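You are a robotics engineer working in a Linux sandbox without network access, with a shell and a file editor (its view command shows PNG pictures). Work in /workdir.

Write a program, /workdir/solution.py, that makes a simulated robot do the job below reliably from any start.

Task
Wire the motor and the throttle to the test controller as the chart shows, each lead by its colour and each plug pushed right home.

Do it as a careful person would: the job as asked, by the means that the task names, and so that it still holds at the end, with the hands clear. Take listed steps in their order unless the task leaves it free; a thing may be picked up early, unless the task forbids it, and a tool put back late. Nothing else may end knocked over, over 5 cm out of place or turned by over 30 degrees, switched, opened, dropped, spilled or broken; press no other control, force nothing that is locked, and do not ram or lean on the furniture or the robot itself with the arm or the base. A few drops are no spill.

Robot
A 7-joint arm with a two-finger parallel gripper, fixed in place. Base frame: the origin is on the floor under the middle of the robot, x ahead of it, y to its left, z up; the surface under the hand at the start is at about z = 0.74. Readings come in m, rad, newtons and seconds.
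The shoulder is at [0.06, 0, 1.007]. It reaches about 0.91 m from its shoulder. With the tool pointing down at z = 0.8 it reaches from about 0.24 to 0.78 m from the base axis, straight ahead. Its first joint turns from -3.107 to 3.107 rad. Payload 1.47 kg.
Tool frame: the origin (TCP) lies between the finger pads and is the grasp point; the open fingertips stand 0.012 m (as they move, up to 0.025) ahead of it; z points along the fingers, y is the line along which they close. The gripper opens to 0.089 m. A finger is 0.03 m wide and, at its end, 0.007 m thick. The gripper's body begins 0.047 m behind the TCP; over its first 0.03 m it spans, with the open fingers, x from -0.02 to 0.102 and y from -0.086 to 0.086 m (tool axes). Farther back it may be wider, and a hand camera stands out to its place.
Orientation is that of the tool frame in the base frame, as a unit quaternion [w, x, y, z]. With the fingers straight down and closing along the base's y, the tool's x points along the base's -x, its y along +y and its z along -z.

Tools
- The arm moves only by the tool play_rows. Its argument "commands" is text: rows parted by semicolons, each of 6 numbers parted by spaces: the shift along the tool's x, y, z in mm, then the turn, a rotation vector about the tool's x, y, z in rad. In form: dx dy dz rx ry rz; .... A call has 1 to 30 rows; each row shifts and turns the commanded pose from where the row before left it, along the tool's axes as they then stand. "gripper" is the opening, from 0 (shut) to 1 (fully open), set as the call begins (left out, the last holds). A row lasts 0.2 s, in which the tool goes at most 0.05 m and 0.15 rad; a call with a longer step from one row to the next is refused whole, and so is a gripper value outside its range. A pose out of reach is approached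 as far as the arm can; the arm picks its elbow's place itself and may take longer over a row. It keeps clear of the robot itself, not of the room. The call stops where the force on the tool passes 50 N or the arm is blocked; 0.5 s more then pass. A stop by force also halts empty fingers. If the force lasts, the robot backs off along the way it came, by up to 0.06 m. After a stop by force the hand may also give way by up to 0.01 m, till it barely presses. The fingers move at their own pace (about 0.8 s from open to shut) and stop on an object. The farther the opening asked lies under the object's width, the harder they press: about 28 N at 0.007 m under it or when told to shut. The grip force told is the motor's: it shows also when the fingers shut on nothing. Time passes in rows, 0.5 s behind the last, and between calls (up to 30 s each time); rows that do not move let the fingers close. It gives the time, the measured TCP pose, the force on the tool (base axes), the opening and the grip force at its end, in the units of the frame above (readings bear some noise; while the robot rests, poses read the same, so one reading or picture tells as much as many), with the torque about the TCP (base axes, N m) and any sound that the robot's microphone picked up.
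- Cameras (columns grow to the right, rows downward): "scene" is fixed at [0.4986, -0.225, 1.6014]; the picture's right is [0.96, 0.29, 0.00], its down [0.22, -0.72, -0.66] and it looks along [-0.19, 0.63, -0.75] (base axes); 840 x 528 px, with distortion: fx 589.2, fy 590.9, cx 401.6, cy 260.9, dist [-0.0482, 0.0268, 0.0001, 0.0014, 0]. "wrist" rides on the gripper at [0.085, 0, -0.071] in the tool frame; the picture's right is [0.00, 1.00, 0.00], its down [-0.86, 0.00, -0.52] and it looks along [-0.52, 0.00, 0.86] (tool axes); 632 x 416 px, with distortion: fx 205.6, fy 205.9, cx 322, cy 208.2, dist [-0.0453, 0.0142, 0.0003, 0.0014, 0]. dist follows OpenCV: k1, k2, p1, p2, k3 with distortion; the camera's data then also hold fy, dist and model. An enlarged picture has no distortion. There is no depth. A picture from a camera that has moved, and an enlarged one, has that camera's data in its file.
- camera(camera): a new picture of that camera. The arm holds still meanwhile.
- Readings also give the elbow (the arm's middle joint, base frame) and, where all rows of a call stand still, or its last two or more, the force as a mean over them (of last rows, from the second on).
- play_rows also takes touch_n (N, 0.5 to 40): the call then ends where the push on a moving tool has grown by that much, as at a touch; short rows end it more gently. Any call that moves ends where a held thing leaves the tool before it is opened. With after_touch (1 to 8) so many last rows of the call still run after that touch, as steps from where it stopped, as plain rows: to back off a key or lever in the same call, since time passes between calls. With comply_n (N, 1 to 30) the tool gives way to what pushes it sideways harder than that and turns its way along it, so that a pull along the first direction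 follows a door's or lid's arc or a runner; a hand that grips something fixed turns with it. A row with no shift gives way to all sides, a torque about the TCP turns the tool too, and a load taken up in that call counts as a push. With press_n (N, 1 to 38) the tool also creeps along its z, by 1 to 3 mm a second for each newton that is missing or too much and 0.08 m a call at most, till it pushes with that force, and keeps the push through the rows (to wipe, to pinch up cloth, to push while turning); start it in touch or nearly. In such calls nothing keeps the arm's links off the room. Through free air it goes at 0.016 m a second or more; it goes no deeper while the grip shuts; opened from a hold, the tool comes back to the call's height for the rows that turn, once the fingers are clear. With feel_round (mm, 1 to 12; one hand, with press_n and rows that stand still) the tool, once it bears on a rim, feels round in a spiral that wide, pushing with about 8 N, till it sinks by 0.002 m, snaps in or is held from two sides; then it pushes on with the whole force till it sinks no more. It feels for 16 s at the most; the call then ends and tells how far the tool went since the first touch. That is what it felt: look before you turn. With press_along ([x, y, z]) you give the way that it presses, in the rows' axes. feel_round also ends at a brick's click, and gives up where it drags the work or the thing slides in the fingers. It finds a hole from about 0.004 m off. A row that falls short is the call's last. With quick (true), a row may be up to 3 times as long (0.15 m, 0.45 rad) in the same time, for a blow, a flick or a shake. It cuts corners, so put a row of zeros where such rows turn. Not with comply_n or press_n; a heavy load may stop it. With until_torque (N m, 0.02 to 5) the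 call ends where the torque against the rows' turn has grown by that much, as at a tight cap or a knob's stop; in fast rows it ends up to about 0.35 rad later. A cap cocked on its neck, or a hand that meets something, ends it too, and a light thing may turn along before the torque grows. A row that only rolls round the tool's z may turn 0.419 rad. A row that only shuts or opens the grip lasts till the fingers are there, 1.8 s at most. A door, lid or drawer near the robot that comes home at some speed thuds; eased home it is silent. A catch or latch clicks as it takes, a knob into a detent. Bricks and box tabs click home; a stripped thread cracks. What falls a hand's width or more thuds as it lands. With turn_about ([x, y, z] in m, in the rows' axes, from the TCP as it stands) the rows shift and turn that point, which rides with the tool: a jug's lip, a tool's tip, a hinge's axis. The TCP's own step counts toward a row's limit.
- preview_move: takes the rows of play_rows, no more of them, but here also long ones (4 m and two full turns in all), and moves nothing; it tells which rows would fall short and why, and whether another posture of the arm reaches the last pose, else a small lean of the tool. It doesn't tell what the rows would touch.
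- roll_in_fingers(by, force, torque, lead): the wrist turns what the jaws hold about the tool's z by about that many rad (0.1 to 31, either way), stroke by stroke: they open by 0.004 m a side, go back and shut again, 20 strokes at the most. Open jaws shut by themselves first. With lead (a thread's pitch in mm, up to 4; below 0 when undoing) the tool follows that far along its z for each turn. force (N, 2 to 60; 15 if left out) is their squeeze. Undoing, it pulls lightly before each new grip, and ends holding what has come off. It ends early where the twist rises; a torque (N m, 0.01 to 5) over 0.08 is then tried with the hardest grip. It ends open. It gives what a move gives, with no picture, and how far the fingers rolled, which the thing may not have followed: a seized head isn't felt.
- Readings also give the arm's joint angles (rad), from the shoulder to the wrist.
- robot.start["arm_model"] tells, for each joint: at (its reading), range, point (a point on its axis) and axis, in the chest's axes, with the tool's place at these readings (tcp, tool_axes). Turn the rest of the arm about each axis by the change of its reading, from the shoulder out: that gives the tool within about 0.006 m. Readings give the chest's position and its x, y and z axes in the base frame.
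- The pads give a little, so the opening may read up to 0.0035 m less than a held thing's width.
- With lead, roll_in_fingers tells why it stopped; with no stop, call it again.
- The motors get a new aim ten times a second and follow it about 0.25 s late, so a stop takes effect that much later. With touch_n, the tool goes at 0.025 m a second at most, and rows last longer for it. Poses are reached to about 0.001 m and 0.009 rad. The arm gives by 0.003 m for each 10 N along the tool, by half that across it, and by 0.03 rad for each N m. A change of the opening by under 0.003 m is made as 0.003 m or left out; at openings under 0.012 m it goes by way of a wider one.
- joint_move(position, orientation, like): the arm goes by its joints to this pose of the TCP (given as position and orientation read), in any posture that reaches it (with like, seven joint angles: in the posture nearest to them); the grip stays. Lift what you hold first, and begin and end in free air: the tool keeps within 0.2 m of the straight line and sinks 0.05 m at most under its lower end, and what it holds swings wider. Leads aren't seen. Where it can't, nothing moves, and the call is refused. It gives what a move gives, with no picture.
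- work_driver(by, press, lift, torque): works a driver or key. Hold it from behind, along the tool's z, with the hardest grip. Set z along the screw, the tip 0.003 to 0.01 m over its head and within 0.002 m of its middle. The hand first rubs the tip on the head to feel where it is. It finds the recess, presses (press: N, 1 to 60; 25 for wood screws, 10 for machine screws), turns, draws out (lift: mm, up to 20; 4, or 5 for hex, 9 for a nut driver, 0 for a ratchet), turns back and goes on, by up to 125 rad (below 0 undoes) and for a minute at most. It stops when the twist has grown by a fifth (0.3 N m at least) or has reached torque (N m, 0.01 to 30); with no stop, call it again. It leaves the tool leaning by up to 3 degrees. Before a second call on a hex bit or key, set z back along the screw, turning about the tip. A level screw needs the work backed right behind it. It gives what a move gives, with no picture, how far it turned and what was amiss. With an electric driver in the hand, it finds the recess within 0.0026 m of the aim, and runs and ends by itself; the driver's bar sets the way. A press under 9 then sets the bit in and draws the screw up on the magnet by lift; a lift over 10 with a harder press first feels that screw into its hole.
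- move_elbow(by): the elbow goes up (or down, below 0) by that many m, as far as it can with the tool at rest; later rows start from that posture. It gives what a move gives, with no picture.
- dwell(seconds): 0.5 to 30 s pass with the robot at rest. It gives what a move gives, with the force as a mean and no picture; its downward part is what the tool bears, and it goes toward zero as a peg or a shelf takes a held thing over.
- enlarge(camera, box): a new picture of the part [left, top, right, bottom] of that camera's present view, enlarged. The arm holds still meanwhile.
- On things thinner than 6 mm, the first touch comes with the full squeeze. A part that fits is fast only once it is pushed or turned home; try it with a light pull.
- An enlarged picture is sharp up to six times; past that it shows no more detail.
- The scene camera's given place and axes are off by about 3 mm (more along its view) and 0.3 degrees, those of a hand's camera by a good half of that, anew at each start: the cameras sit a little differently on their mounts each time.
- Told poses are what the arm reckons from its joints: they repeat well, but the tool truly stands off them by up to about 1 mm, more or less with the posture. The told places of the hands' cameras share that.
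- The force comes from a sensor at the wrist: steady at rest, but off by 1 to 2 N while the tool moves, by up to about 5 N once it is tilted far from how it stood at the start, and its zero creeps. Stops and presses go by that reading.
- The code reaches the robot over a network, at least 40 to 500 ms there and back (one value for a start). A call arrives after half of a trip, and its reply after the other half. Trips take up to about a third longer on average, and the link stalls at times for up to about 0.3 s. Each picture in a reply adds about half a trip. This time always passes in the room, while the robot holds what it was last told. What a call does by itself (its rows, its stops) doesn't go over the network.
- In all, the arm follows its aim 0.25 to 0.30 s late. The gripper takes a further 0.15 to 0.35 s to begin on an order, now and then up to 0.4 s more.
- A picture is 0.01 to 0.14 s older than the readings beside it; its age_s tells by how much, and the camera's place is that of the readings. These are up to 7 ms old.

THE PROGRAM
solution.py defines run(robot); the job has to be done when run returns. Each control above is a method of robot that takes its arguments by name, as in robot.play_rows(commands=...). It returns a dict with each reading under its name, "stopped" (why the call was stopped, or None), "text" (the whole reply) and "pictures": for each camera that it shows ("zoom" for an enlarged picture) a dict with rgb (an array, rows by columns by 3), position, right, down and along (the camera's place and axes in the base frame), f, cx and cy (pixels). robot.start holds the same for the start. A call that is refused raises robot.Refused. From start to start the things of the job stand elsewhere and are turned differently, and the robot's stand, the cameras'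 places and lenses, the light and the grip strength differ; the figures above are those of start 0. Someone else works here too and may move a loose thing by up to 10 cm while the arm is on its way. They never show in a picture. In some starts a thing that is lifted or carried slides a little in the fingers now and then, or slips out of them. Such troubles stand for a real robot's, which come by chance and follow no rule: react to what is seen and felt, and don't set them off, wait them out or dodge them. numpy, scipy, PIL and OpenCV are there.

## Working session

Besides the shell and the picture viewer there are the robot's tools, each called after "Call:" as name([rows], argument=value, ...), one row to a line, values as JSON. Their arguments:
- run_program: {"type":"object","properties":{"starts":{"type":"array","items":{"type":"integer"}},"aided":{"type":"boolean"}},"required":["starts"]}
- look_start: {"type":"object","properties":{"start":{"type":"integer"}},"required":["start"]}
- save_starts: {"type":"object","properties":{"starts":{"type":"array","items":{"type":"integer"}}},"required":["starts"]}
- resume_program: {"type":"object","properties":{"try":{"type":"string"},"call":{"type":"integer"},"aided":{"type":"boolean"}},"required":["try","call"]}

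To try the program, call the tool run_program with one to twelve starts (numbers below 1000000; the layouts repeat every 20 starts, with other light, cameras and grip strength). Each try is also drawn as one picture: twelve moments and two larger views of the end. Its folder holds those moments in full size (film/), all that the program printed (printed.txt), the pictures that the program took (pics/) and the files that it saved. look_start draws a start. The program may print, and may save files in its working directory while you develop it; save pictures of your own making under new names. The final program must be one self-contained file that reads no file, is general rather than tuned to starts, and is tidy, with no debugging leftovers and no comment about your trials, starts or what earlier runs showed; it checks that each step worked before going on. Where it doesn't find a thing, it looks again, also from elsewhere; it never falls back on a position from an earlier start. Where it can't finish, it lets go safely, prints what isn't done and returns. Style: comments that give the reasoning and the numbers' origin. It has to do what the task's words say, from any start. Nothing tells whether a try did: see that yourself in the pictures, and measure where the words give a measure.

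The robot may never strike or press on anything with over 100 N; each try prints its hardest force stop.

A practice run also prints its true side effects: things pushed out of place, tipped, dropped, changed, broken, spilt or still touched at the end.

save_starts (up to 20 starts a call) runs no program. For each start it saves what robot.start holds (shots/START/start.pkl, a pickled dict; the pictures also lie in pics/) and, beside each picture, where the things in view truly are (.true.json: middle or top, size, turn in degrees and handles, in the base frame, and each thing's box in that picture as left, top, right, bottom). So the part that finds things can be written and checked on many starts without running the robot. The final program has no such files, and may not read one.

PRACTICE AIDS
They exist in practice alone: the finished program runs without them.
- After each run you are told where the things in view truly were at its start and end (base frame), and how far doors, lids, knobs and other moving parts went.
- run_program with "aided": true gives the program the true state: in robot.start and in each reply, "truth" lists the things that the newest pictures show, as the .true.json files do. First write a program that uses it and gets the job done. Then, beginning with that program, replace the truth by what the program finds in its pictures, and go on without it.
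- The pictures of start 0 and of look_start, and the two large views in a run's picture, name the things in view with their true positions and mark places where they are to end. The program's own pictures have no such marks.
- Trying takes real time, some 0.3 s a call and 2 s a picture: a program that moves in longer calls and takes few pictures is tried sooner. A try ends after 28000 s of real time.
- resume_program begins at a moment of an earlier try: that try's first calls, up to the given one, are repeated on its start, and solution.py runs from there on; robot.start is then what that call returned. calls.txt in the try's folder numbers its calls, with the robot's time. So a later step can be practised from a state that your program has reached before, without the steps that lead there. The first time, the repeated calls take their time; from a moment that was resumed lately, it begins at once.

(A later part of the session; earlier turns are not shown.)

```bash
cd /workdir && cat src/h_plan.py src/z_log.py; cat order.sh show.sh
```

```text
# One plug and the socket that it is to go into; `other` is the lead's second plug while that is loose and in sight.
Step = collections.namedtuple("Step", "plug socket other")


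def cord_line(first, second):
    """Roughly how a cord lies between two plugs: a curve of its length that leaves each along its axis."""
    t = np.linspace(0, 1, 60)[:, None]
    for handle in np.arange(0.03, 0.4, 0.01):
        a, b, d, c = (plug.points([-BODY[0] - BOOT - back, 0, 0])[:2] for plug in (first, second) for back in (0, handle))
        curve = (1 - t) ** 3 * a + 3 * (1 - t) ** 2 * t * b + 3 * (1 - t) * t ** 2 * c + t ** 3 * d
        if np.linalg.norm(np.diff(curve, axis=0), axis=1).sum() > CORD_LENGTH:
            break
    return curve


def cord_grasp(point, yaw, lean):
    """The pads' lowest edge on the bench, at a point of a cord's axis."""
    pose = Pose(point, yaw, lean)
    return pose.shifted(-pose.axes @ [-FINGER_HALF if lean else 0.0, 0, FINGER_TIP] - UP * 0.002)


class Planner(Bench):
    """Decides which plug comes next, how it is taken, and how an awkward one is brought into the open."""

    def __init__(self, robot):
        super().__init__(robot)
        self.wiring = {}
        self.seen = None
        self.awkward = []
        self.failures = collections.Counter()

    def free_sockets(self, colour):
        return [name for name in self.wiring[colour] if name not in self.seated]

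    def loops(self):
        return tuple(colour for colour in self.wiring if not self.free_sockets(colour))

    def plug_in(self, socket, colour):
        return Plug.lying(colour, self.row.socket(socket) - self.row.normal * BODY[0], self.row.yaw)

    def plug_on_bench(self, colour, at, yaw):
        return Plug.lying(colour, [at[0], at[1], self.row.origin[2] + BODY[2]], yaw)

    def towed(self, plug, point, length):
        """A loose plug after its cord is taken to a point, `length` from its middle: it follows once that is straight."""
        away = (plug.at - point) * [1, 1, 0]
        if np.linalg.norm(away) <= length:
            return plug
        return self.plug_on_bench(plug.colour, point + away * length / np.linalg.norm(away), np.arctan2(away[1], away[0]))

    def left_behind(self, step, lane):
        """The lead's other plug, once this one has been carried along a lane in front of the row to its socket."""
        plug = step.other
        for n in (lane, -BODY[0]):
            # The cord loses 30 mm in the bend behind the carried plug.
            boot = self.row.base([SOCKETS[step.socket], n - BODY[0] - BOOT, 0])
            plug = self.towed(plug, boot, CORD_LENGTH + BODY[0] + BOOT - 0.03)
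        return plug

    def lanes(self, step):
        """How far in front of the row a plug is best carried. A far lane draws a towed plug clear of the boxes."""
        if step.other is None or np.linalg.norm(step.other.at - self.row.socket(step.socket)) < 0.3:
            return -0.06, -0.09, -0.12, -0.15, -0.18, -0.21
        second = next(name for name in self.wiring[step.plug.colour] if name != step.socket)

        def worth(lane):
            plug = self.left_behind(step, lane)
            merit = self.merit(plug, Step(plug, second, None))
            return -10 - lane if merit is None else merit + 2 * lane

        return sorted((-0.12, -0.15, -0.18, -0.21, -0.235), key=worth, reverse=True)

    def home(self, held, socket, gap=0.0):
        return holding(held, self.row.socket(socket) - self.row.normal * (BODY[0] + gap), self.row.yaw)

    def direct_grasp(self, plug, socket):
        """A grasp with which the plug can go straight into its socket, or None.

        The less the hand leans, the more of the pads bears on the plug; but it has to lean to keep its camera off
        the motor's wheel, and leaning reaches farther. 2.5 degrees are kept in hand for a plug that lies tilted.
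        """
        for lean in rad([15, 20, 25, 29]):
            grasp, less = grasp_pose(plug, plug.yaw, lean), grasp_pose(plug, plug.yaw, lean - rad(2.5))
            if self.fits(grasp) and all(self.fits(self.home(plug.seen_from(pose.at, pose.axes), socket))
                                        for pose in (grasp, less)):
                return grasp
        return None

    def any_grasp(self, plug):
        """A grasp that only serves to lay the plug down elsewhere, or None."""
        poses = [grasp_pose(plug, plug.yaw + flip, rad(lean)) for lean in (8, 0, 18, 28) for flip in (0, np.pi)]
        return next((pose for pose in poses if self.fits(pose)), None)

    def is_awkward(self, colour, at, part="plug"):
        """Whether a grip on a plug has failed at this place before, or a cord has been pinched there already."""
        return any((name, kind) == (colour, part) and np.linalg.norm(place - at) < 0.012
                   for name, kind, place in self.awkward)

    def hidden_plug(self, colour):
        """A stand-in for a plug that doesn't show: where its cord, followed from the seated end, goes out of sight."""
        for socket in set(self.wiring[colour]) & set(self.seated):
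            # The cord's first stretch hangs in the air, so the map may show it 15 mm aside.
            cord = self.seen.cord(self.plug_in(socket, colour), CORD_LENGTH, leeway=0.015)
            if len(cord) > 15:
                yaw = np.arctan2(*(cord[-1] - cord[-4])[1::-1])
                plug = self.plug_on_bench(colour, cord[-1] + heading(yaw) * (BODY[0] + BOOT), yaw)
                self.awkward.append((colour, "plug", plug.at))
                return [plug]
        return []

    def open_steps(self):
        """Each loose plug with its socket. A lead's left plug goes left, so that its cord gets no twist."""
        steps = []
        for colour in self.wiring:
            sockets = self.free_sockets(colour)
            plugs = sorted(self.seen.plugs[colour][:len(sockets)], key=lambda plug: self.row.local(plug.at)[0])
            if len(plugs) == 2:
                steps += [Step(plugs[k], sockets[k], plugs[1 - k]) for k in (0, 1)]
            elif plugs:
                s = self.row.local(plugs[0].at)[0]
                steps.append(Step(plugs[0], min(sockets, key=lambda name: abs(SOCKETS[name] - s)), None))
        return steps or [Step(plug, self.free_sockets(colour)[0], None) for colour in self.wiring
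                         if self.free_sockets(colour) for plug in self.hidden_plug(colour)]

    def next_step(self):
        """The first step of the order in which the fewest plugs come to lie under a cord before their turn."""
        steps = {step.socket: step for step in self.open_steps()}
        if not steps:
            raise Trouble("no loose plug is in sight")

        @functools.lru_cache(None)
        def place(socket, colour, moved):
            """A lead's plug once the ends named in `moved` are plugged in."""
            if socket in moved or socket not in steps:
                return self.plug_in(socket, colour)
            return self.left_behind(steps[moved[0]], -0.2) if moved else steps[socket].plug

        @functools.lru_cache(None)
        def buried(plug, socket, colour, moved):
            """The chance that a plug lies under a lead by then."""
            if not moved and plug is steps[socket].plug:
                return float(plug.under == colour)
            ends = [place(name, colour, moved) for name in self.wiring[colour]]
            line = cord_line(*ends)
            if colour == plug.colour:
                line = line[30:] if socket == self.wiring[colour][0] else line[:30]
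            bodies = [end.points([[x, 0, 0] for x in (-0.012, 0, 0.012)])[:, :2] for end in ends if end is not plug]
            distance = cKDTree(np.vstack([line] + bodies)).query(plug.points([[-0.012, 0, 0], [0.012, 0, 0]])[:, :2])[0]
            # The fingers reach 21 mm to each side, and the curve is good to about as much.
            return np.exp(-(distance.min() / 0.028) ** 2)

        @functools.lru_cache(None)
        def going_first(socket):
            """Of a lead's plugs, first goes one that is easy to take. Passing the other would wind the cord up."""
            plug, _, other = steps[socket]
            beyond = (SOCKETS[socket] - self.row.local(other.at)[0]) * (1 if socket == self.wiring[plug.colour][1] else -1)
            hard = self.is_awkward(plug.colour, plug.at) or not self.direct_grasp(plug, socket)
            return 2.5 * ramp(-beyond, -0.02, 0.06) + 0.4 * hard + 0.3 * abs(beyond)

        @functools.lru_cache(None)
        def best(done):
            moved = {colour: tuple(name for name in pair if name in done) for colour, pair in self.wiring.items()}
            half_done = sum(len(set(self.free_sockets(colour)) - done) == 1 for colour in self.wiring)
            options = []
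            for socket in steps.keys() - done:
                plug, _, other = steps[socket]
                now = place(socket, plug.colour, moved[plug.colour])
                cost = sum(buried(now, socket, colour, moved[colour]) for colour in self.wiring) + 0.01 * half_done
                if other is not None and not moved[plug.colour]:
                    cost += going_first(socket)
                # A plug that keeps failing mustn't hold up the others.
                cost += 0.3 * max(0, self.failures[socket] - 3) * (len(steps) - len(done))
                options.append((cost + best(done | {socket})[0], socket))
            return min(options, default=(0.0, None))

        say("plan", round(best(frozenset())[0], 2), {k: self.row.local(v.plug.at)[:2].round(2).tolist() for k, v in steps.items()})
        return steps[best(frozenset())[1]]

    def far_end(self, step):
        """The lead's other plug, seated or loose; None if it isn't in sight."""
        colour = step.plug.colour
        return next((self.plug_in(name, colour) for name in self.wiring[colour] if name in self.seated), step.other)

    def merit(self, plug, step):
        """How well a plug would lie: None unless it could be plugged in from there, else more for more room."""
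        s, n, _ = self.row.local(plug.at)
        if n < -0.22 or abs(s) > 0.46:
            return None
        # Stiff cord doesn't land quite as reckoned, so the grasp has to work 12 mm nearer to the boxes as well.
        nearer = self.row.normal * 0.012 - self.row.axes[:, 0] * 0.012 * np.sign(s)
        if not all(self.direct_grasp(Plug(plug.colour, plug.at + by, plug.axes), step.socket) for by in (nearer, 0)):
            return None
        gap = self.seen.gap(plug.points([[x, 0, 0] for x in (-0.022, -0.011, 0, 0.011)]), set(COLOURS) - {plug.colour})
        merit = min(gap, 0.03) / 0.012 - 0.3 * abs(wrap(plug.yaw - self.row.yaw))
        if step.other is not None:
            crossed = (s > self.row.local(step.other.at)[0]) == (step.socket == self.wiring[plug.colour][0])
            merit -= 1.5 * crossed + 2 * (np.linalg.norm(step.other.at - plug.at) < 0.045)
        return merit

    def plan_lay_down(self, held, step):
        """The hand's pose that lays a held plug on the best free place nearby, or None."""
        now, far, options = held.carried_by(self.arm.at, self.arm.axes), self.far_end(step), []
        for shift in lattice((self.row.axes[:, 0], 0.12, 0.03), (self.row.normal, 0.15, 0.03)):
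            for yaw in self.row.yaw + rad([0, -35, 35, -70, 70]):
                plug = self.plug_on_bench(held.colour, now.at + shift, yaw)
                taut = far and np.linalg.norm(plug.points([-0.06, 0, 0]) - far.tail) > CORD_LENGTH - 0.10
                pose = holding(held, plug.at + UP * 0.001, yaw)
                if not taut and self.row.local(plug.at)[1] < -0.06 and self.fits(pose):
                    merit = self.merit(plug, step)
                    if merit is not None:
                        options.append((merit - 5 * np.linalg.norm(shift), pose))
        return max(options, key=lambda option: option[0])[1] if options else None

    def holds(self, step):
        """Places to pinch a plug's cord: (point, heading toward the plug, length of cord up to the plug).

        The cord is followed from both ends, since a plug that lies tilted may be seen the wrong way round.
        """
        far, holds = self.far_end(step), []
        for end, leeway in [(step.plug, 0.003)] + ([(far, 0.015)] if far else []):
            cord = self.seen.cord(end, CORD_LENGTH - 0.03, leeway)
            for k in range(5, len(cord) - 2, 2):
                back = np.arctan2(*(cord[k - 2] - cord[k + 2])[1::-1])
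                yaw, length = (back, CORD_STEP * k) if end is step.plug else (back + np.pi, CORD_LENGTH - CORD_STEP * k)
                new = all(np.linalg.norm(cord[k] - hold[0]) > 0.008 for hold in holds)
                if new and length < 0.25 and not self.is_awkward(end.colour, cord[k], "cord"):
                    holds.append((cord[k], yaw, length))
        return holds

    def can_pull_to(self, step, point, length):
        """Whether the cord, pinched `length` from its plug, can be taken to a point without getting taut behind it."""
        s, n, _ = self.row.local(point)
        far = self.far_end(step)
        fixed = far and far is not step.other
        return n > -0.28 and abs(s) < 0.5 and not (fixed and np.linalg.norm(point - far.tail) > CORD_LENGTH - length - 0.02)

    def prospect(self, plug, step):
        """The merit of a towed plug's place or, less a charge, of one that a second pull the same way would reach."""
        merits = []
        for more in (0.0, 0.04, 0.08, 0.13, 0.18):
            later = Plug(plug.colour, plug.points([-more, 0, 0]), plug.axes)
            charge = 1.5 + 10 * more if more else 0.0
            if more and (max(merits, default=-9) > 2.5 - charge or not self.can_pull_to(step, later.points([-0.06, 0, 0]), 0.04)):
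                break
            merit = self.merit(later, step)
            if merit is not None:
                merits.append(merit - charge)
        # Failing that, any pull that brings the plug toward the open bench in front is a step on.
        s, n, _ = self.row.local(plug.at)
        return max(merits, default=-3.5 - 15 * np.hypot(s - np.clip(s, -0.35, 0.35), n + 0.13))

    def plan_drag(self, step):
        """(point of the cord, grasp, shift) for the pull that should leave the plug lying best, or None."""
        plug, options = step.plug, []
        for point, yaw, length in self.holds(step):
            grasps = [cord_grasp(point, yaw + flip, rad(lean)) for lean in (0, 14, 28) for flip in (0, np.pi)]
            grasp = next((pose for pose in grasps if self.fits(pose, CORD_OPENING)), None)
            if grasp is None:
                continue
            # A finger that lands on another cord can't close on this one.
            taken = 1 - self.seen.finger_room(plug.colour, point, yaw)
            cost = min(100 * taken, 4 + 10 * taken) + 3 * length
            for angle, pull in itertools.product(rad(np.arange(-100, 101, 25)), (0.04, 0.07, 0.10, 0.14, 0.18, 0.22)):
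                shift = -heading(yaw + angle) * pull
                after = self.towed(plug, point + shift, length + BODY[0] + BOOT)
                if np.linalg.norm(after.at - plug.at) < 0.015 or not self.can_pull_to(step, point + shift, length):
                    continue
                # Fingers that are drawn through the loop of a plugged-in lead pull it taut.
                through_loop = self.seen.gap(np.linspace(point, point + shift, 30), self.loops()) < 0.012
                options.append((cost + 3 * pull + 0.3 * abs(angle) + 2 * through_loop, after, point, grasp, shift))
        best, choice = -np.inf, None
        for cost, after, point, grasp, shift in sorted(options, key=lambda option: option[0]):
            if 2.5 - cost < best:
                break
            score = self.prospect(after, step) - cost
            if score > best and all(self.fits(pose, CORD_OPENING) for pose in grasp.toward(grasp.shifted(shift), 0.03)):
                best, choice = score, (point, grasp, shift)
        say("drag score", round(best, 2), len(options))
        return choice

# ---- development logger ----
import pickle as _pk, time as _tm, traceback as _tb
class _Log:
    def __init__(s, r):
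        s._r=r; s.start=r.start; s.Refused=r.Refused; s._f=open('out.txt','w'); s._p=open('log.pkl','wb'); s._n=0
        _pk.dump(('start',{},r.start),s._p)
    def __getattr__(s,name):
        fn=getattr(s._r,name)
        def call(**kw):
            t=_tm.time()
            try: o=fn(**kw)
            except s.Refused as e:
                _pk.dump((name,kw,str(e)),s._p); print('REFUSED',name,e,file=s._f,flush=True); raise
            s._n+=1
            _pk.dump((name,kw,o),s._p); s._p.flush()
            k={a:(b if a!='commands' else '%d rows'%(b.count(';')+1)) for a,b in kw.items()}
            if 'position' in o and name not in ('camera','enlarge'):
                known=('time_s','position','orientation','wrist_force','torque','grip_width','grasp_force','joint','elbow','chest')
                extra=' | '.join(l for l in o['text'].split('\n') if not l.startswith(known))
                print('#%d t=%.1f %s p=%s F=%s T=%s w=%.4f g=%s J=%s %s (%.1fs)'%(s._n,o['time_s'],k,o['position'],o['wrist_force'],o['torque'],o['grip_width'],o['grasp_force'],[round(j,2) for j in o['joint angles']],extra,_tm.time()-t),file=s._f,flush=True)
            else: print('#%d %s %s %s'%(s._n,name,k,o['text'][:200] if name=='preview_move' else ''),file=s._f,flush=True)
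            return o
        return call
_run=run
def run(robot):
    global say
    L=_Log(robot)
    def say(*a): print('   >',*a,file=L._f,flush=True)
    try: _run(L)
    except Exception: print(_tb.format_exc()); print(_tb.format_exc(),file=L._f,flush=True)
#!/bin/sh
# order.sh RUN : one line a try: sockets in order of work; d = drag, T = trouble, g = give way, s = snag
for d in runs/$(printf %03d $1)_start*; do s=${d##*start}; echo -n "$s: "; awk '/^   > next/{x=$4; if(x=="motor")x="MH"; printf " %s", x} /^   > drag/{printf "d"} /^   > TROUBLE/{printf "T"} /^   > give way/{printf "g"} /^   > snag/{printf "s"} /^   > lay/{printf "L"} /^   > push home/{printf "P"}' $d/out.txt; echo; done
#!/bin/sh
# show.sh RUN START [pattern] : the say-lines of a try, each with the last call number and time
awk '/^#/{n=$1; if($2 ~ /^t=/) t=$2} /^   >/{sub(/^   > /,""); print n, t, $0} /^REFUSED|Traceback|Error/{print}' runs/$(printf %03d $1)_start$2/out.txt | sed 's/np.float64//g; s/np.float32//g; s/  */ /g' | grep -E "${3:-.}" | cut -c1-${4:-200}
```

```bash
cd /workdir && cat runs/019_start*/out.txt runs/018_start*/out.txt 2>/dev/null | grep '> seated' | sed 's/.*\[//; s/\].*//' | awk '{print $1}' | sort -n | uniq -c | tr '\n' ';'; echo; ls runs | tail -20; for r in 20 21 22; do for d in runs/0${r}_*; do echo $d; grep -E '> (pushed|seated|push home)' $d/out.txt | cut -c1-150 | tail -22; done; done
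```

```text
      1 -6.2;      1 -5.1;      1 -1.1;      2 -0.7;      1 -0.6;      2 -0.5;      1 -0.4;      5 -0.3;      5 -0.2;      9 -0.1;      7 -0.;     13 0.;     33 0.1;     47 0.2;     46 0.3;     27 0.4;     14 0.5;      5 0.6;
014_start35
014_start36
014_start37
014_start38
014_start42
019_start200
019_start202
019_start204
019_start205
019_start209
019_start210
019_start211
019_start212
019_start214
019_start215
019_start216
019_start218
020_start212
021_start216
022_start216
runs/020_start212
   > pushed 15.3 14.4 26 snap False left [-0.3 -4.9 -1. ] off line [-0.3 -0.1]
   > seated A [ 0.2 -0.2  0.5] 0.92 1.0
   > pushed 19.0 17.8 28 snap False left [ 0.7 -4.1  0.2] off line [-0.4  0.7]
   > seated motor HALL [0.1 0.2 0.5] 0.86 1.0
   > pushed 18.7 17.3 28 snap False left [-0.1 -4.6 -0.8] off line [0.3 0.3]
   > seated HALL [ 0.1 -0.5  0.6] 0.82 1.0
   > pushed 19.9 19.1 28 snap False left [-0.6 -3.9 -0.6] off line [-0.1  0.6]
   > seated SPEED [ 0.2 -0.3  0.4] 0.94 1.0
   > pushed 18.8 17.8 30 snap False left [ 1.1 -3.6 -0.3] off line [0.6 0.2]
   > seated OUT [ 0.  -0.4  0.3] 0.93 1.0
   > seated U [-0.4 -0.1  0.5] 0.92 1.0
   > seated V [ 0.3 -0.   0.2] 0.95 1.0
   > seated W [-0.1  0.   0.4] 0.93 1.0
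   > seated motor HALL [0.1 0.1 0.6] 0.85 1.0
   > seated A [ 0.2 -0.   0.4] 0.92 1.0
   > seated B [-0.1  0.   0.4] 0.93 1.0
   > seated C [0.1 0.1 0.2] 0.95 1.0
   > seated HALL [ 0.1 -0.2  0.5] 0.88 1.0
   > seated SPEED [ 0.1 -0.2  0.2] 0.93 1.0
   > seated OUT [ 0.2 -0.5  0.3] 0.94 1.0
runs/021_start216
   > pushed 15.9 14.4 31 snap False left [-0.2 -3.5 -0.9] off line [-0.6  1.1]
   > seated V [ 0.2 -0.4  0.1] 0.92 1.0
   > pushed 14.8 13.5 29 snap False left [-0.2 -3.5  0.3] off line [-0.3  0.6]
   > seated U [ 0.4 -0.3  0.5] 0.92 1.0
   > pushed 19.0 17.3 30 snap False left [-1.3 -2.9 -0.9] off line [-0.2  0.3]
   > seated motor HALL [0.1 0.1 0.4] 0.92 1.0
   > pushed 19.2 17.5 30 snap False left [-0.2 -6.3 -1.1] off line [ 0.3 -0.2]
   > seated HALL [ 0.1 -0.   0.3] 0.93 1.0
   > pushed 19.9 18.3 29 snap False left [-0.1 -5.2  0.5] off line [-0.3  0.2]
   > seated SPEED [0.4 0.4 0.3] 0.93 1.0
   > pushed 20.1 18.8 28 snap False left [-0.4 -4.4 -0.8] off line [-0.   0.1]
   > seated OUT [ 0.5 -0.1  0.1] 0.91 1.0
   > seated U [ 0.3 -0.1  0.6] 0.92 1.0
   > seated V [ 0.3 -0.4  0.2] 0.91 1.0
   > seated W [ 0.4 -0.1  0.4] 0.92 1.0
   > seated motor HALL [ 0.2 -0.2  0.5] 0.93 1.0
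   > seated A [ 0.2 -0.2  0.6] 0.92 1.0
   > seated B [ 0.3 -0.1  0.4] 0.92 1.0
   > seated C [-0.5  0.1  0.3] 0.88 1.0
   > seated HALL [ 0.5 -0.3  0.5] 0.93 1.0
   > seated SPEED [0.5 0.1 0.1] 0.87 1.0
   > seated OUT [ 0.4 -0.1  0.1] 0.93 1.0
runs/022_start216
   > seated V [-1.1 -1.7  0.2] 0.86 1.0
   > pushed 19.4 17.7 28 snap False left [ 0.2 -3.7  0.6] off line [-0.1  2. ]
   > seated motor HALL [-0.1 -0.2  0.3] 0.93 1.0
   > pushed 19.0 17.1 30 snap False left [ 0.4 -3.9 -0.1] off line [-0.  -0.1]
   > seated HALL [0.5 0.1 0.5] 0.93 1.0
   > pushed 20.4 18.8 30 snap False left [ 0.1 -5.5 -1.4] off line [-0.1  0.1]
   > seated SPEED [0.6 0.2 0.2] 0.9 1.0
   > pushed 19.7 18.5 27 snap False left [-1.1 -5.1  0.5] off line [0.  0.2]
   > seated OUT [0.5 0.1 0.1] 0.94 1.0
   > seated U [ 0.3 -0.3  0.4] 0.92 1.0
   > seated V [-1.3 -1.1  0.2] 0.88 1.0
   > push home
   > pushed 4.1 1.3 43  False left [ 0.7 -6.2 -0.9] off line [-0.2 -0.2]
   > seated V [ 0.3 -1.1  0.3] 0.93 1.0
   > seated W [ 0.1 -0.3  0.4] 0.92 1.0
   > seated motor HALL [ 0.2 -0.4  0.6] 0.93 1.0
   > seated A [0.5 0.  0.4] 0.92 1.0
   > seated B [ 0.3 -0.   0.3] 0.92 1.0
   > seated C [ 0.2 -0.1  0.2] 0.92 1.0
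   > seated HALL [0.2 0.2 0.5] 0.92 1.0
   > seated SPEED [0.5 0.1 0.2] 0.94 1.0
   > seated OUT [0.3 0.  0.1] 0.89 1.0
```

```bash
cd /workdir && cat src/b_fit.py src/c_sockets.py src/d_chart.py
```

```text
# Plug frame: origin in the middle of the body, x toward the pin, z up as it sits in its socket.
BODY = np.array([0.015, 0.0075, 0.007])
CHAMFER = 0.002
BOOT = 0.008
PIN = {"yellow": 0.010, "green": 0.010, "blue": 0.010, "white": 0.013, "red": 0.014}
PIN_HALF = {"yellow": 0.0027, "green": 0.0027, "blue": 0.0027, "white": 0.006, "red": 0.00175}
# Each lead's colour as a multiple of the bench's grey.
TINT = {"yellow": (1.88, 1.66, 0.55), "green": (0.50, 1.38, 0.65), "blue": (0.55, 0.93, 1.60),
        "red": (1.75, 0.50, 0.45)}


def pieces(a, b):
    """A line cut into pieces of about 4 mm."""
    cuts = np.linspace(a, b, 1 + max(1, round(np.linalg.norm(b - a) / 0.004)))
    return np.stack([cuts[:-1], cuts[1:]], 1)


def body_edges(half=BODY, chamfer=CHAMFER):
    """The chamfered body's edges cut into short pieces: their ends, and the two faces that meet there."""
    signs = np.array(np.meshgrid([-1, 1], [-1, 1], [-1, 1])).reshape(3, -1).T
    corners = np.vstack([signs * (half - chamfer * (1 - axis)) for axis in np.eye(3)])
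    normals = [n for n in np.array(np.meshgrid([-1, 0, 1], [-1, 0, 1], [-1, 0, 1])).reshape(3, -1).T if n.any()]
    faces = [set(np.nonzero(corners @ n > (corners @ n).max() - 1e-9)[0]) for n in normals]
    ends, meeting = [], []
    for i, first in enumerate(faces):
        for j, second in enumerate(faces[:i]):
            if len(first & second) == 2:
                for piece in pieces(*corners[sorted(first & second)]):
                    ends.append(piece)
                    meeting.append([normals[i] / np.linalg.norm(normals[i]), normals[j] / np.linalg.norm(normals[j])])
    return np.array(ends), np.array(meeting)


EDGE_ENDS, EDGE_FACES = body_edges()


def ramp(value, low, high):
    return np.clip((value - low) / (high - low), 0, 1).astype(np.float32)


def colour_maps(ratio, low, high):
    """For an image divided by the bench's grey: how much each pixel belongs to each coloured lead.

    A pixel of the right hue counts from `low` to `high` times the lead's full saturation.
    """
    level = ratio.mean(-1)
    chroma = ratio - level[..., None]
    size = np.linalg.norm(chroma, axis=-1) + 1e-6
    maps = {}
    for name, tint in TINT.items():
        hue = np.array(tint) / np.mean(tint) - 1
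        vivid = ramp(size / np.maximum(level, 0.55) / np.linalg.norm(hue), low, high)
        maps[name] = vivid * ramp(chroma @ (hue / np.linalg.norm(hue)) / size, 0.86, 0.92)
    return maps


class Plug:
    """A plug's colour and pose (in the base frame, or in the tool frame while it is held)."""

    def __init__(self, colour, at, axes):
        self.colour, self.at, self.axes = colour, np.array(at, float), np.array(axes, float)
        self.support, self.filled, self.under = 0.0, 0.0, None

    @classmethod
    def lying(cls, colour, at, yaw):
        return cls(colour, at, turn(UP * yaw))

    @property
    def yaw(self):
        return np.arctan2(self.axes[1, 0], self.axes[0, 0])

    @property
    def tail(self):
        """Where the cord leaves the boot."""
        return self.points([-BODY[0] - BOOT, 0, 0])

    def points(self, local):
        return self.at + np.asarray(local, float) @ self.axes.T

    def overlaps(self, other):
        """Two finds that share their body or their boot can't be two plugs."""
        ends = [[0, 0, 0], [-BODY[0] - BOOT / 2, 0, 0]]
        return (np.linalg.norm(self.points(ends) - other.points(ends), axis=1) < [0.014, 0.007]).any()

    def moved(self, change):
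        """Shifted along, and turned about, its own axes."""
        return Plug(self.colour, self.points(change[:3]), self.axes @ turn(change[3:]))

    def seen_from(self, at, axes):
        return Plug(self.colour, (self.at - at) @ axes, axes.T @ self.axes)

    def carried_by(self, at, axes):
        return Plug(self.colour, at + axes @ self.at, axes @ self.axes)

    def edges(self, eye, with_pin):
        """Visible edge pieces in the plug frame, and which of them form the body's outline."""
        eye = (eye - self.at) @ self.axes
        middles = EDGE_ENDS.mean(1)
        sight = (eye - middles) / np.linalg.norm(eye - middles, axis=1, keepdims=True)
        facing = np.einsum("efk,ek->ef", EDGE_FACES, sight) > 0.06
        shown = facing.any(1)
        if not with_pin:
            return EDGE_ENDS[shown], ~facing[shown].all(1)
        # Seen from above, the pin hides the middle of the body's lower front edge.
        radius, tip = PIN_HALF[self.colour], BODY[0] + PIN[self.colour]
        shown &= (middles[:, 0] < 0.012) | (middles[:, 2] > 0.004) | (abs(middles[:, 1]) > radius)
        # A pin tapers by 1 mm over its last 2 mm; the blade is 8 mm thick, and the boot is 8 mm across.
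        top = 0.004 if self.colour == "white" else 0.0
        lines = [[[0.017, y, top], [tip - 0.002, y, top]] for y in (-radius, radius)]
        lines += [[[-0.0185, y, 0], [-BODY[0] - BOOT, y, 0]] for y in (-0.004, 0.004)]
        lines += [[[-BODY[0] - BOOT, y, 0.0039] for y in (-0.001, 0.001)]]
        if self.colour == "white":
            lines += [[[x, y, z] for y in (-0.005, 0.005)] for x, z in ((tip - 0.002, top), (tip, top - 0.001))]
        extra = np.vstack([pieces(*np.array(line)) for line in lines])
        return np.vstack([EDGE_ENDS[shown], extra]), np.r_[~facing[shown].all(1), np.zeros(len(extra), bool)]


def across(ends):
    """Unit normals of pixel segments."""
    along = ends[..., 1, :] - ends[..., 0, :]
    return along[..., ::-1] * [1, -1] / (np.linalg.norm(along, axis=-1, keepdims=True) + 1e-9)


def edge_profiles(image, ends, normals, offsets):
    """Image values across pixel segments, averaged along each: (segment, offset[, channel])."""
    on_line = ends[:, :1] + np.linspace(0.15, 0.85, 9)[:, None] * (ends[:, 1:] - ends[:, :1])
    return sample(image, on_line[:, :, None] + offsets[:, None] * normals[:, None, None]).mean(1)


def peaks(strength, offsets):
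    """Place (to a fraction of a step) and height of each row's maximum; height 0 if it lies at an end."""
    strength = np.nan_to_num(strength)
    best = strength.argmax(1)
    inner = np.clip(best, 1, len(offsets) - 2)
    a, b, c = (strength[np.arange(len(best)), inner + k] for k in (-1, 0, 1))
    fraction = np.clip(0.5 * (a - c) / np.minimum(a - 2 * b + c, -1e-9), -1, 1)
    return offsets[inner] + fraction * (offsets[1] - offsets[0]), np.where(best == inner, b, 0)


def edge_image(view):
    return cv2.GaussianBlur(np.log(view.rgb.astype(np.float32) + 30), (0, 0), 0.8)


def pixels_per_metre(view, point):
    return view.f[0] / ((point - view.at) @ view.axes[:, 2])


def search_plug(view, guess, own, turns, shifts, with_pin):
    """The few best of all given turns and shifts: edges on steps in the picture, own colour inside the outline."""
    scale = pixels_per_metre(view, guess.at)
    image = edge_image(view)
    du, dv = (cv2.Sobel(image, cv2.CV_32F, k, 1 - k) / 8 for k in (1, 0))
    angles = np.arange(8) * np.pi / 8
    slopes = [np.linalg.norm(du * np.cos(a) + dv * np.sin(a), axis=2) for a in angles]
    creases = []
    for k in range(8):
        step = np.maximum(slopes[k] - slopes[k - 4], 0)
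        step = cv2.dilate(step / (step + 0.012), np.ones((3, 3)))
        creases.append(cv2.GaussianBlur(step, (0, 0), 0.00012 * scale))
    creases = np.array(creases)

    def read(maps, pixels, *index):
        u, v = np.moveaxis(np.clip(np.rint(pixels).astype(int), 0, view.size - 1), -1, 0)
        return maps[index + (v, u)]

    found = []
    for spin in turns:
        plug = guess.moved(np.r_[0, 0, 0, spin])
        local, outline = plug.edges(view.at, with_pin)
        ends = view.pixels(plug.points(local))
        normals = across(ends)
        normals *= np.sign(np.sum(normals * (ends.mean(1) - view.pixels(plug.at)), 1))[:, None]
        length = np.linalg.norm(ends[:, 1] - ends[:, 0], axis=1)
        kind = np.rint(np.arctan2(normals[:, 1], normals[:, 0]) / angles[1]).astype(int) % 8
        middle = view.pixels(plug.points(local.mean(1)) + shifts[:, None])
        side = normals[outline] * 0.0006 * scale
        enclosed = read(own, middle[:, outline] - side) - read(own, middle[:, outline] + side)
        score = read(creases, middle, kind) @ length / length.sum()
        score += 0.4 * enclosed @ length[outline] / length[outline].sum()
        found.append((score.max(), Plug(plug.colour, plug.at + shifts[score.argmax()], plug.axes)))
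    return [plug for _, plug in sorted(found, key=lambda pair: -pair[0])[:4]]


def refine_plug(view, plug, spread, with_pin):
    """Pull the model's edges onto the picture's. `spread` is how far each of the six freedoms may stray."""
    image, scale = edge_image(view), pixels_per_metre(view, plug.at)
    change, spread = np.zeros(6), np.array(spread, float)
    for reach in (0.0010, 0.0008, 0.0006, 0.0005, 0.0004):
        now = plug.moved(change)
        local = now.edges(view.at, with_pin)[0]
        ends = view.pixels(now.points(local))
        normals, offsets = across(ends), np.linspace(-1, 1, 21) * max(reach * scale, 2.0)
        slope = np.gradient(edge_profiles(image, ends, normals, offsets), offsets, axis=1)
        shift, height = peaks(np.linalg.norm(slope, axis=2), offsets)
        length = np.minimum(np.linalg.norm(ends[:, 1] - ends[:, 0], axis=1) / scale / 0.004, 1)
        weight = np.sqrt(length) * height / (height + 0.03)
        target = ends.mean(1) + shift[:, None] * normals
        noise = max(0.00008 * scale, 0.4)

        def misses(trial):
            return np.sum((view.pixels(plug.moved(trial).points(local.mean(1))) - target) * normals, 1) / noise

        for _ in range(4):
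            miss = misses(change)
            slopes = np.column_stack([(misses(change + 0.01 * unit) - miss) / 0.01 for unit in np.diag(spread)])
            trust = weight ** 2 / (1 + (miss * 0.0004 / reach / 1.5) ** 2)
            system = slopes.T @ (slopes * trust[:, None]) + np.eye(6)
            change = change - spread * np.linalg.solve(system, slopes.T @ (trust * miss) + change / spread)
    result = plug.moved(change)
    result.support = np.sum(length * (abs(misses(change)) < 2) * (height > 0.008)) / length.sum()
    return result


def own_colour(view, colour, grey):
    ratio = cv2.GaussianBlur(view.rgb.astype(np.float32), (0, 0), 1.0) / grey
    if colour != "white":
        return colour_maps(ratio, 0.17, 0.5)[colour]
    # Even in the hand's shadow the white plastic is a little warmer than the bench.
    level = ratio.mean(2)
    warm = (ratio[..., 0] - ratio[..., 2]) / (level + 0.1)
    return np.maximum(ramp(level, 1.15, 1.45), ramp(warm, 0.03, 0.08) * ramp(level, 0.5, 0.7)) * ramp(abs(warm), 0.4, 0.25)


def fit_plug(view, guess, grey, turns, shifts, spread, with_pin=True):
    own = own_colour(view, guess.colour, grey)
    starts = search_plug(view, guess, own, turns, shifts, with_pin)
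    fits = [refine_plug(view, plug, spread, with_pin) for plug in starts]
    # Of fits that match about equally well, the one that is turned least from the guess is the likeliest.
    result = max(fits, key=lambda plug: plug.support - 0.15 * np.linalg.norm(turn_vector(guess.axes.T @ plug.axes)))
    face = result.points([[x, y, 0] for x in np.linspace(-0.011, 0.011, 8) for y in (-0.004, 0, 0.004)])
    result.filled = float(np.nan_to_num(view.sample(face, own)).mean())
    return result


def lattice(*sides):
    """All sums of one multiple of each direction; a side is (direction, reach, step)."""
    points = np.zeros((1, 3))
    for direction, reach, step in sides:
        multiples = np.arange(-round(reach / step), round(reach / step) + 1) * step
        points = (points[:, None] + multiples[:, None] * np.asarray(direction, float)).reshape(-1, 3)
    return points


def fit_held(view, guess, grey):
    """Between the pads a plug can only slide in their plane and pivot about the line of the grip."""
    sight = (guess.at - view.at) / np.linalg.norm(guess.at - view.at)
    side = guess.axes[:, 1]
    shifts = lattice((sight, 0.009, 0.001), (np.cross(sight, side), 0.011, 0.00025), (side, 0.0012, 0.0004))
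    return fit_plug(view, guess, grey, lattice(([0, 1, 0], rad(45), rad(3))), shifts,
                    [0.003, 0.001, 0.003, 0.01, 0.1, 0.01])


def fit_lying(view, guess, grey):
    shifts = lattice((guess.axes[:, 0], 0.004, 0.0004), (guess.axes[:, 1], 0.003, 0.0004))
    return fit_plug(view, guess, grey, lattice((UP, rad(10), rad(2))), shifts, [0.003, 0.003, 0.002, 0.1, 0.06, 0.05])


def fit_seated(view, guess, grey):
    shifts = lattice((guess.axes[:, 0], 0.008, 0.0003), (guess.axes[:, 1], 0.0024, 0.0003)) - guess.axes[:, 0] * 0.005
    return fit_plug(view, guess, grey, [np.zeros(3)], shifts, [0.003, 0.002, 0.0003, 0.05, 0.01, 0.01], with_pin=False)


FINGER_TIP = 0.0253      # ahead of the TCP, at openings up to 0.03 m
FINGER_HALF = 0.016      # half a finger's width
FINGER_THICK = 0.0076


def camera_offset(view, at, axes, width):
    """How far the wrist camera truly sits off its told place (tool frame), from the outline of the black fingers."""
    inner, outer, lines, outward = width / 2, width / 2 + FINGER_THICK, [], []
    for side in (-1, 1):
        for a, b, away in (([FINGER_HALF, outer, 0.009], [FINGER_HALF, outer, 0.024], [0, 1, 0]),
                           ([0.013, inner, 0.0245], [-0.013, inner, 0.0245], [0, -1, 0]),
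                           ([FINGER_HALF, inner + 0.003, FINGER_TIP], [FINGER_HALF, outer - 0.0005, FINGER_TIP], [1, 0, 1])):
            cuts = np.linspace(a, b, 5) * [1, side, 1]
            lines += list(zip(cuts, cuts[1:]))
            outward += [np.array(away) * [1, side, 1] * 0.001] * 4
    lines, outward = np.array(lines), np.array(outward)
    image, scale = edge_image(view).mean(2), pixels_per_metre(view, at)
    offset, miss = np.zeros(3), None
    for reach in (0.005, 0.002, 0.0008):
        ends = view.pixels(at + (lines - offset) @ axes.T)
        normals, offsets = across(ends), np.arange(-reach * scale, reach * scale, 0.5)
        beyond = view.pixels(at + (lines.mean(1) + outward - offset) @ axes.T) - ends.mean(1)
        normals *= np.sign(np.sum(normals * beyond, 1))[:, None]
        shift, height = peaks(np.gradient(edge_profiles(image, ends, normals, offsets), axis=1), offsets)
        target = ends.mean(1) + shift[:, None] * normals

        def misses(trial):
            off_line = np.sum((view.pixels(at + (lines.mean(1) - trial) @ axes.T) - target) * normals, 1)
            return np.r_[off_line * (height > 0.02), trial / 0.02]

        offset = least_squares(misses, offset, loss="soft_l1", x_scale=0.001).x
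        miss = np.where(height > 0.02, abs(misses(offset)[:-3]), np.inf) / scale
    return offset, miss


def hole_pixel(view, row, name):
    """The middle of a socket's dark opening, from a 22 mm patch of the panel; None if it doesn't show whole."""
    s, h = np.meshgrid(*[np.arange(-0.011, 0.0111, 0.0002)] * 2)
    points = row.socket(name) + s[..., None] * row.axes[:, 0] + h[..., None] * UP
    light = view.sample(points, view.rgb.astype(np.float32).mean(2))
    if np.isnan(light).any():
        return None
    panel = np.percentile(light, 60)
    labels, count = ndimage.label(light < 0.72 * panel)
    middles = []
    for blob in (labels == k for k in range(1, count + 1)):
        # The smallest opening has 20 mm2, which is 500 of these samples.
        if blob.sum() > 250 and blob[1:-1, 1:-1].sum() == blob.sum():
            weight = ramp(light / panel, 0.85, 0.6) * ndimage.binary_dilation(blob, iterations=5)
            middles.append((points * weight[..., None]).sum((0, 1)) / weight.sum())
    if not middles:
        return None
    return view.pixels(min(middles, key=lambda p: np.linalg.norm(p - row.socket(name))))


def fit_row(views, row):
    """(Row, number of sockets seen, typical miss in m) that best explains the holes in several pictures."""
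    seen = [(view, name, hole_pixel(view, row, name)) for view in views for name in SOCKETS]
    seen = [item for item in seen if item[2] is not None]
    count = len({name for _, name, _ in seen})
    if count < 4:
        return row, count, np.inf

    def misses(x):
        trial, out = Row(row.origin + x[:3], row.yaw + x[3]), []
        for view, name, pixel in seen:
            q = (trial.socket(name) - view.at) @ view.axes @ turn(x[4:])
            out.append((q[:2] / q[2] - (pixel - view.centre) / view.f) * q[2] / 0.0002)
        # The camera's axes are told to about 0.003 rad.
        return np.r_[np.ravel(out), x[4:] / 0.003]

    fit = least_squares(misses, np.zeros(7), loss="soft_l1", x_scale=0.001)
    return Row(row.origin + fit.x[:3], row.yaw + fit.x[3]), count, 0.0002 * np.median(abs(fit.fun[:-3]))


def line_ends(mask, middle, frame):
    """Heights of the left and right end of one colour's line, or None; `frame` turns pixels into the chart's units.

    In lengths of the red line, the other three lie 0.6 to 1.4 above it, span the same gap and are 0.04 thick.
    A mere speck, or a patch that is thicker or reaches farther, is something behind the chart.
    """
    labels, _ = ndimage.label(mask, np.ones((3, 3)))
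    parts = [(np.argwhere(labels == k)[:, ::-1] - middle) @ frame
             for k in np.nonzero(np.bincount(labels.ravel()) > 10)[0] if k]
    parts = [part for part in parts if (abs(part - [0, 1.0]) < [0.85, 0.6]).all() and np.ptp(part[:, 0]) > 0.15
             and len(part) * abs(np.linalg.det(frame)) < 0.075 * np.hypot(*np.ptp(part, axis=0))]
    if not parts:
        return None
    x, y = np.vstack(parts).T
    ends = y[x < x.min() + 0.08], y[x > x.max() - 0.08]
    if not 0.85 < np.ptp(x) < 1.2 or max(np.ptp(end) for end in ends) > 0.09:
        return None
    return [end.mean() for end in ends]


def read_chart(view, row, vivid):
    """{colour: its two sockets} from a picture of the chart, or None if the lines don't show whole.

    The chart lists U, V, W downward on the left and A, B, C on the right, joined by lines in the leads' colours,
    with the throttle's red line below them. Only the HALL sockets take the white blades. A pixel counts for a line
    from `vivid` times its colour's full saturation; blur thins the colour out.
    """
    # The board leans back by about 32 degrees behind the boxes; unroll that plane at 2 mm a pixel.
    right, up = np.meshgrid(np.arange(-0.55, 0.65, 0.002), np.arange(-0.15, 0.50, 0.002))
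    points = row.base(np.stack([right, 0.26 + up * np.sin(rad(32)), 0.085 + up * np.cos(rad(32))], -1))
    sheet = np.nan_to_num(view.sample(points, view.rgb.astype(np.float32)))
    light = sheet.min(2)
    paper = np.median(sheet[light >= np.percentile(light, 94)], 0) + 1e-3
    maps = {name: share > 0.5 for name, share in colour_maps(sheet / paper * 2, vivid - 0.1, vivid + 0.1).items()}
    blank = ((sheet / paper).min(2) > 0.7).astype(np.float32)
    labels, count = ndimage.label(maps["red"], np.ones((3, 3)))
    for bar in np.argsort(-np.bincount(labels.ravel())[1:])[:min(count, 12)] + 1:
        dots = np.argwhere(labels == bar)[:, ::-1].astype(float)
        middle = dots.mean(0)
        along = np.linalg.eigh((dots - middle).T @ (dots - middle))[1][:, 1]
        frame = np.sign(along[0]) * np.column_stack([along, [-along[1], along[0]]])
        length, thickness = np.ptp((dots - middle) @ frame, axis=0)
        if length < 30 or length < 5 * thickness or abs(along[0]) < 0.8:
            continue
        beside = corners(np.linspace(-0.35, 0.35, 8), (-0.12, 0.12), (0,))[:, :2] * length @ frame.T + middle
        ends = {colour: line_ends(maps[colour], middle, frame / length) for colour in ("yellow", "green", "blue")}
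        if np.nan_to_num(sample(blank, beside)).mean() < 0.8 or None in ends.values():
            continue
        # The ends have to form three evenly spaced rows that are level from side to side.
        rows = np.sort(list(ends.values()), axis=0)
        gaps = np.diff(rows, axis=0)
        say("chart", np.round(rows.T, 2).tolist())
        if gaps.min() > 0.12 and gaps.max() < 1.3 * gaps.min() and np.ptp(rows, axis=1).max() < 0.4 * gaps.min():
            left, right = (sorted(ends, key=lambda colour: -ends[colour][side]) for side in (0, 1))
            wiring = {colour: ("UVW"[left.index(colour)], "ABC"[right.index(colour)]) for colour in ends}
            return {**wiring, "white": ("motor HALL", "HALL"), "red": ("SPEED", "OUT")}
    return None
```

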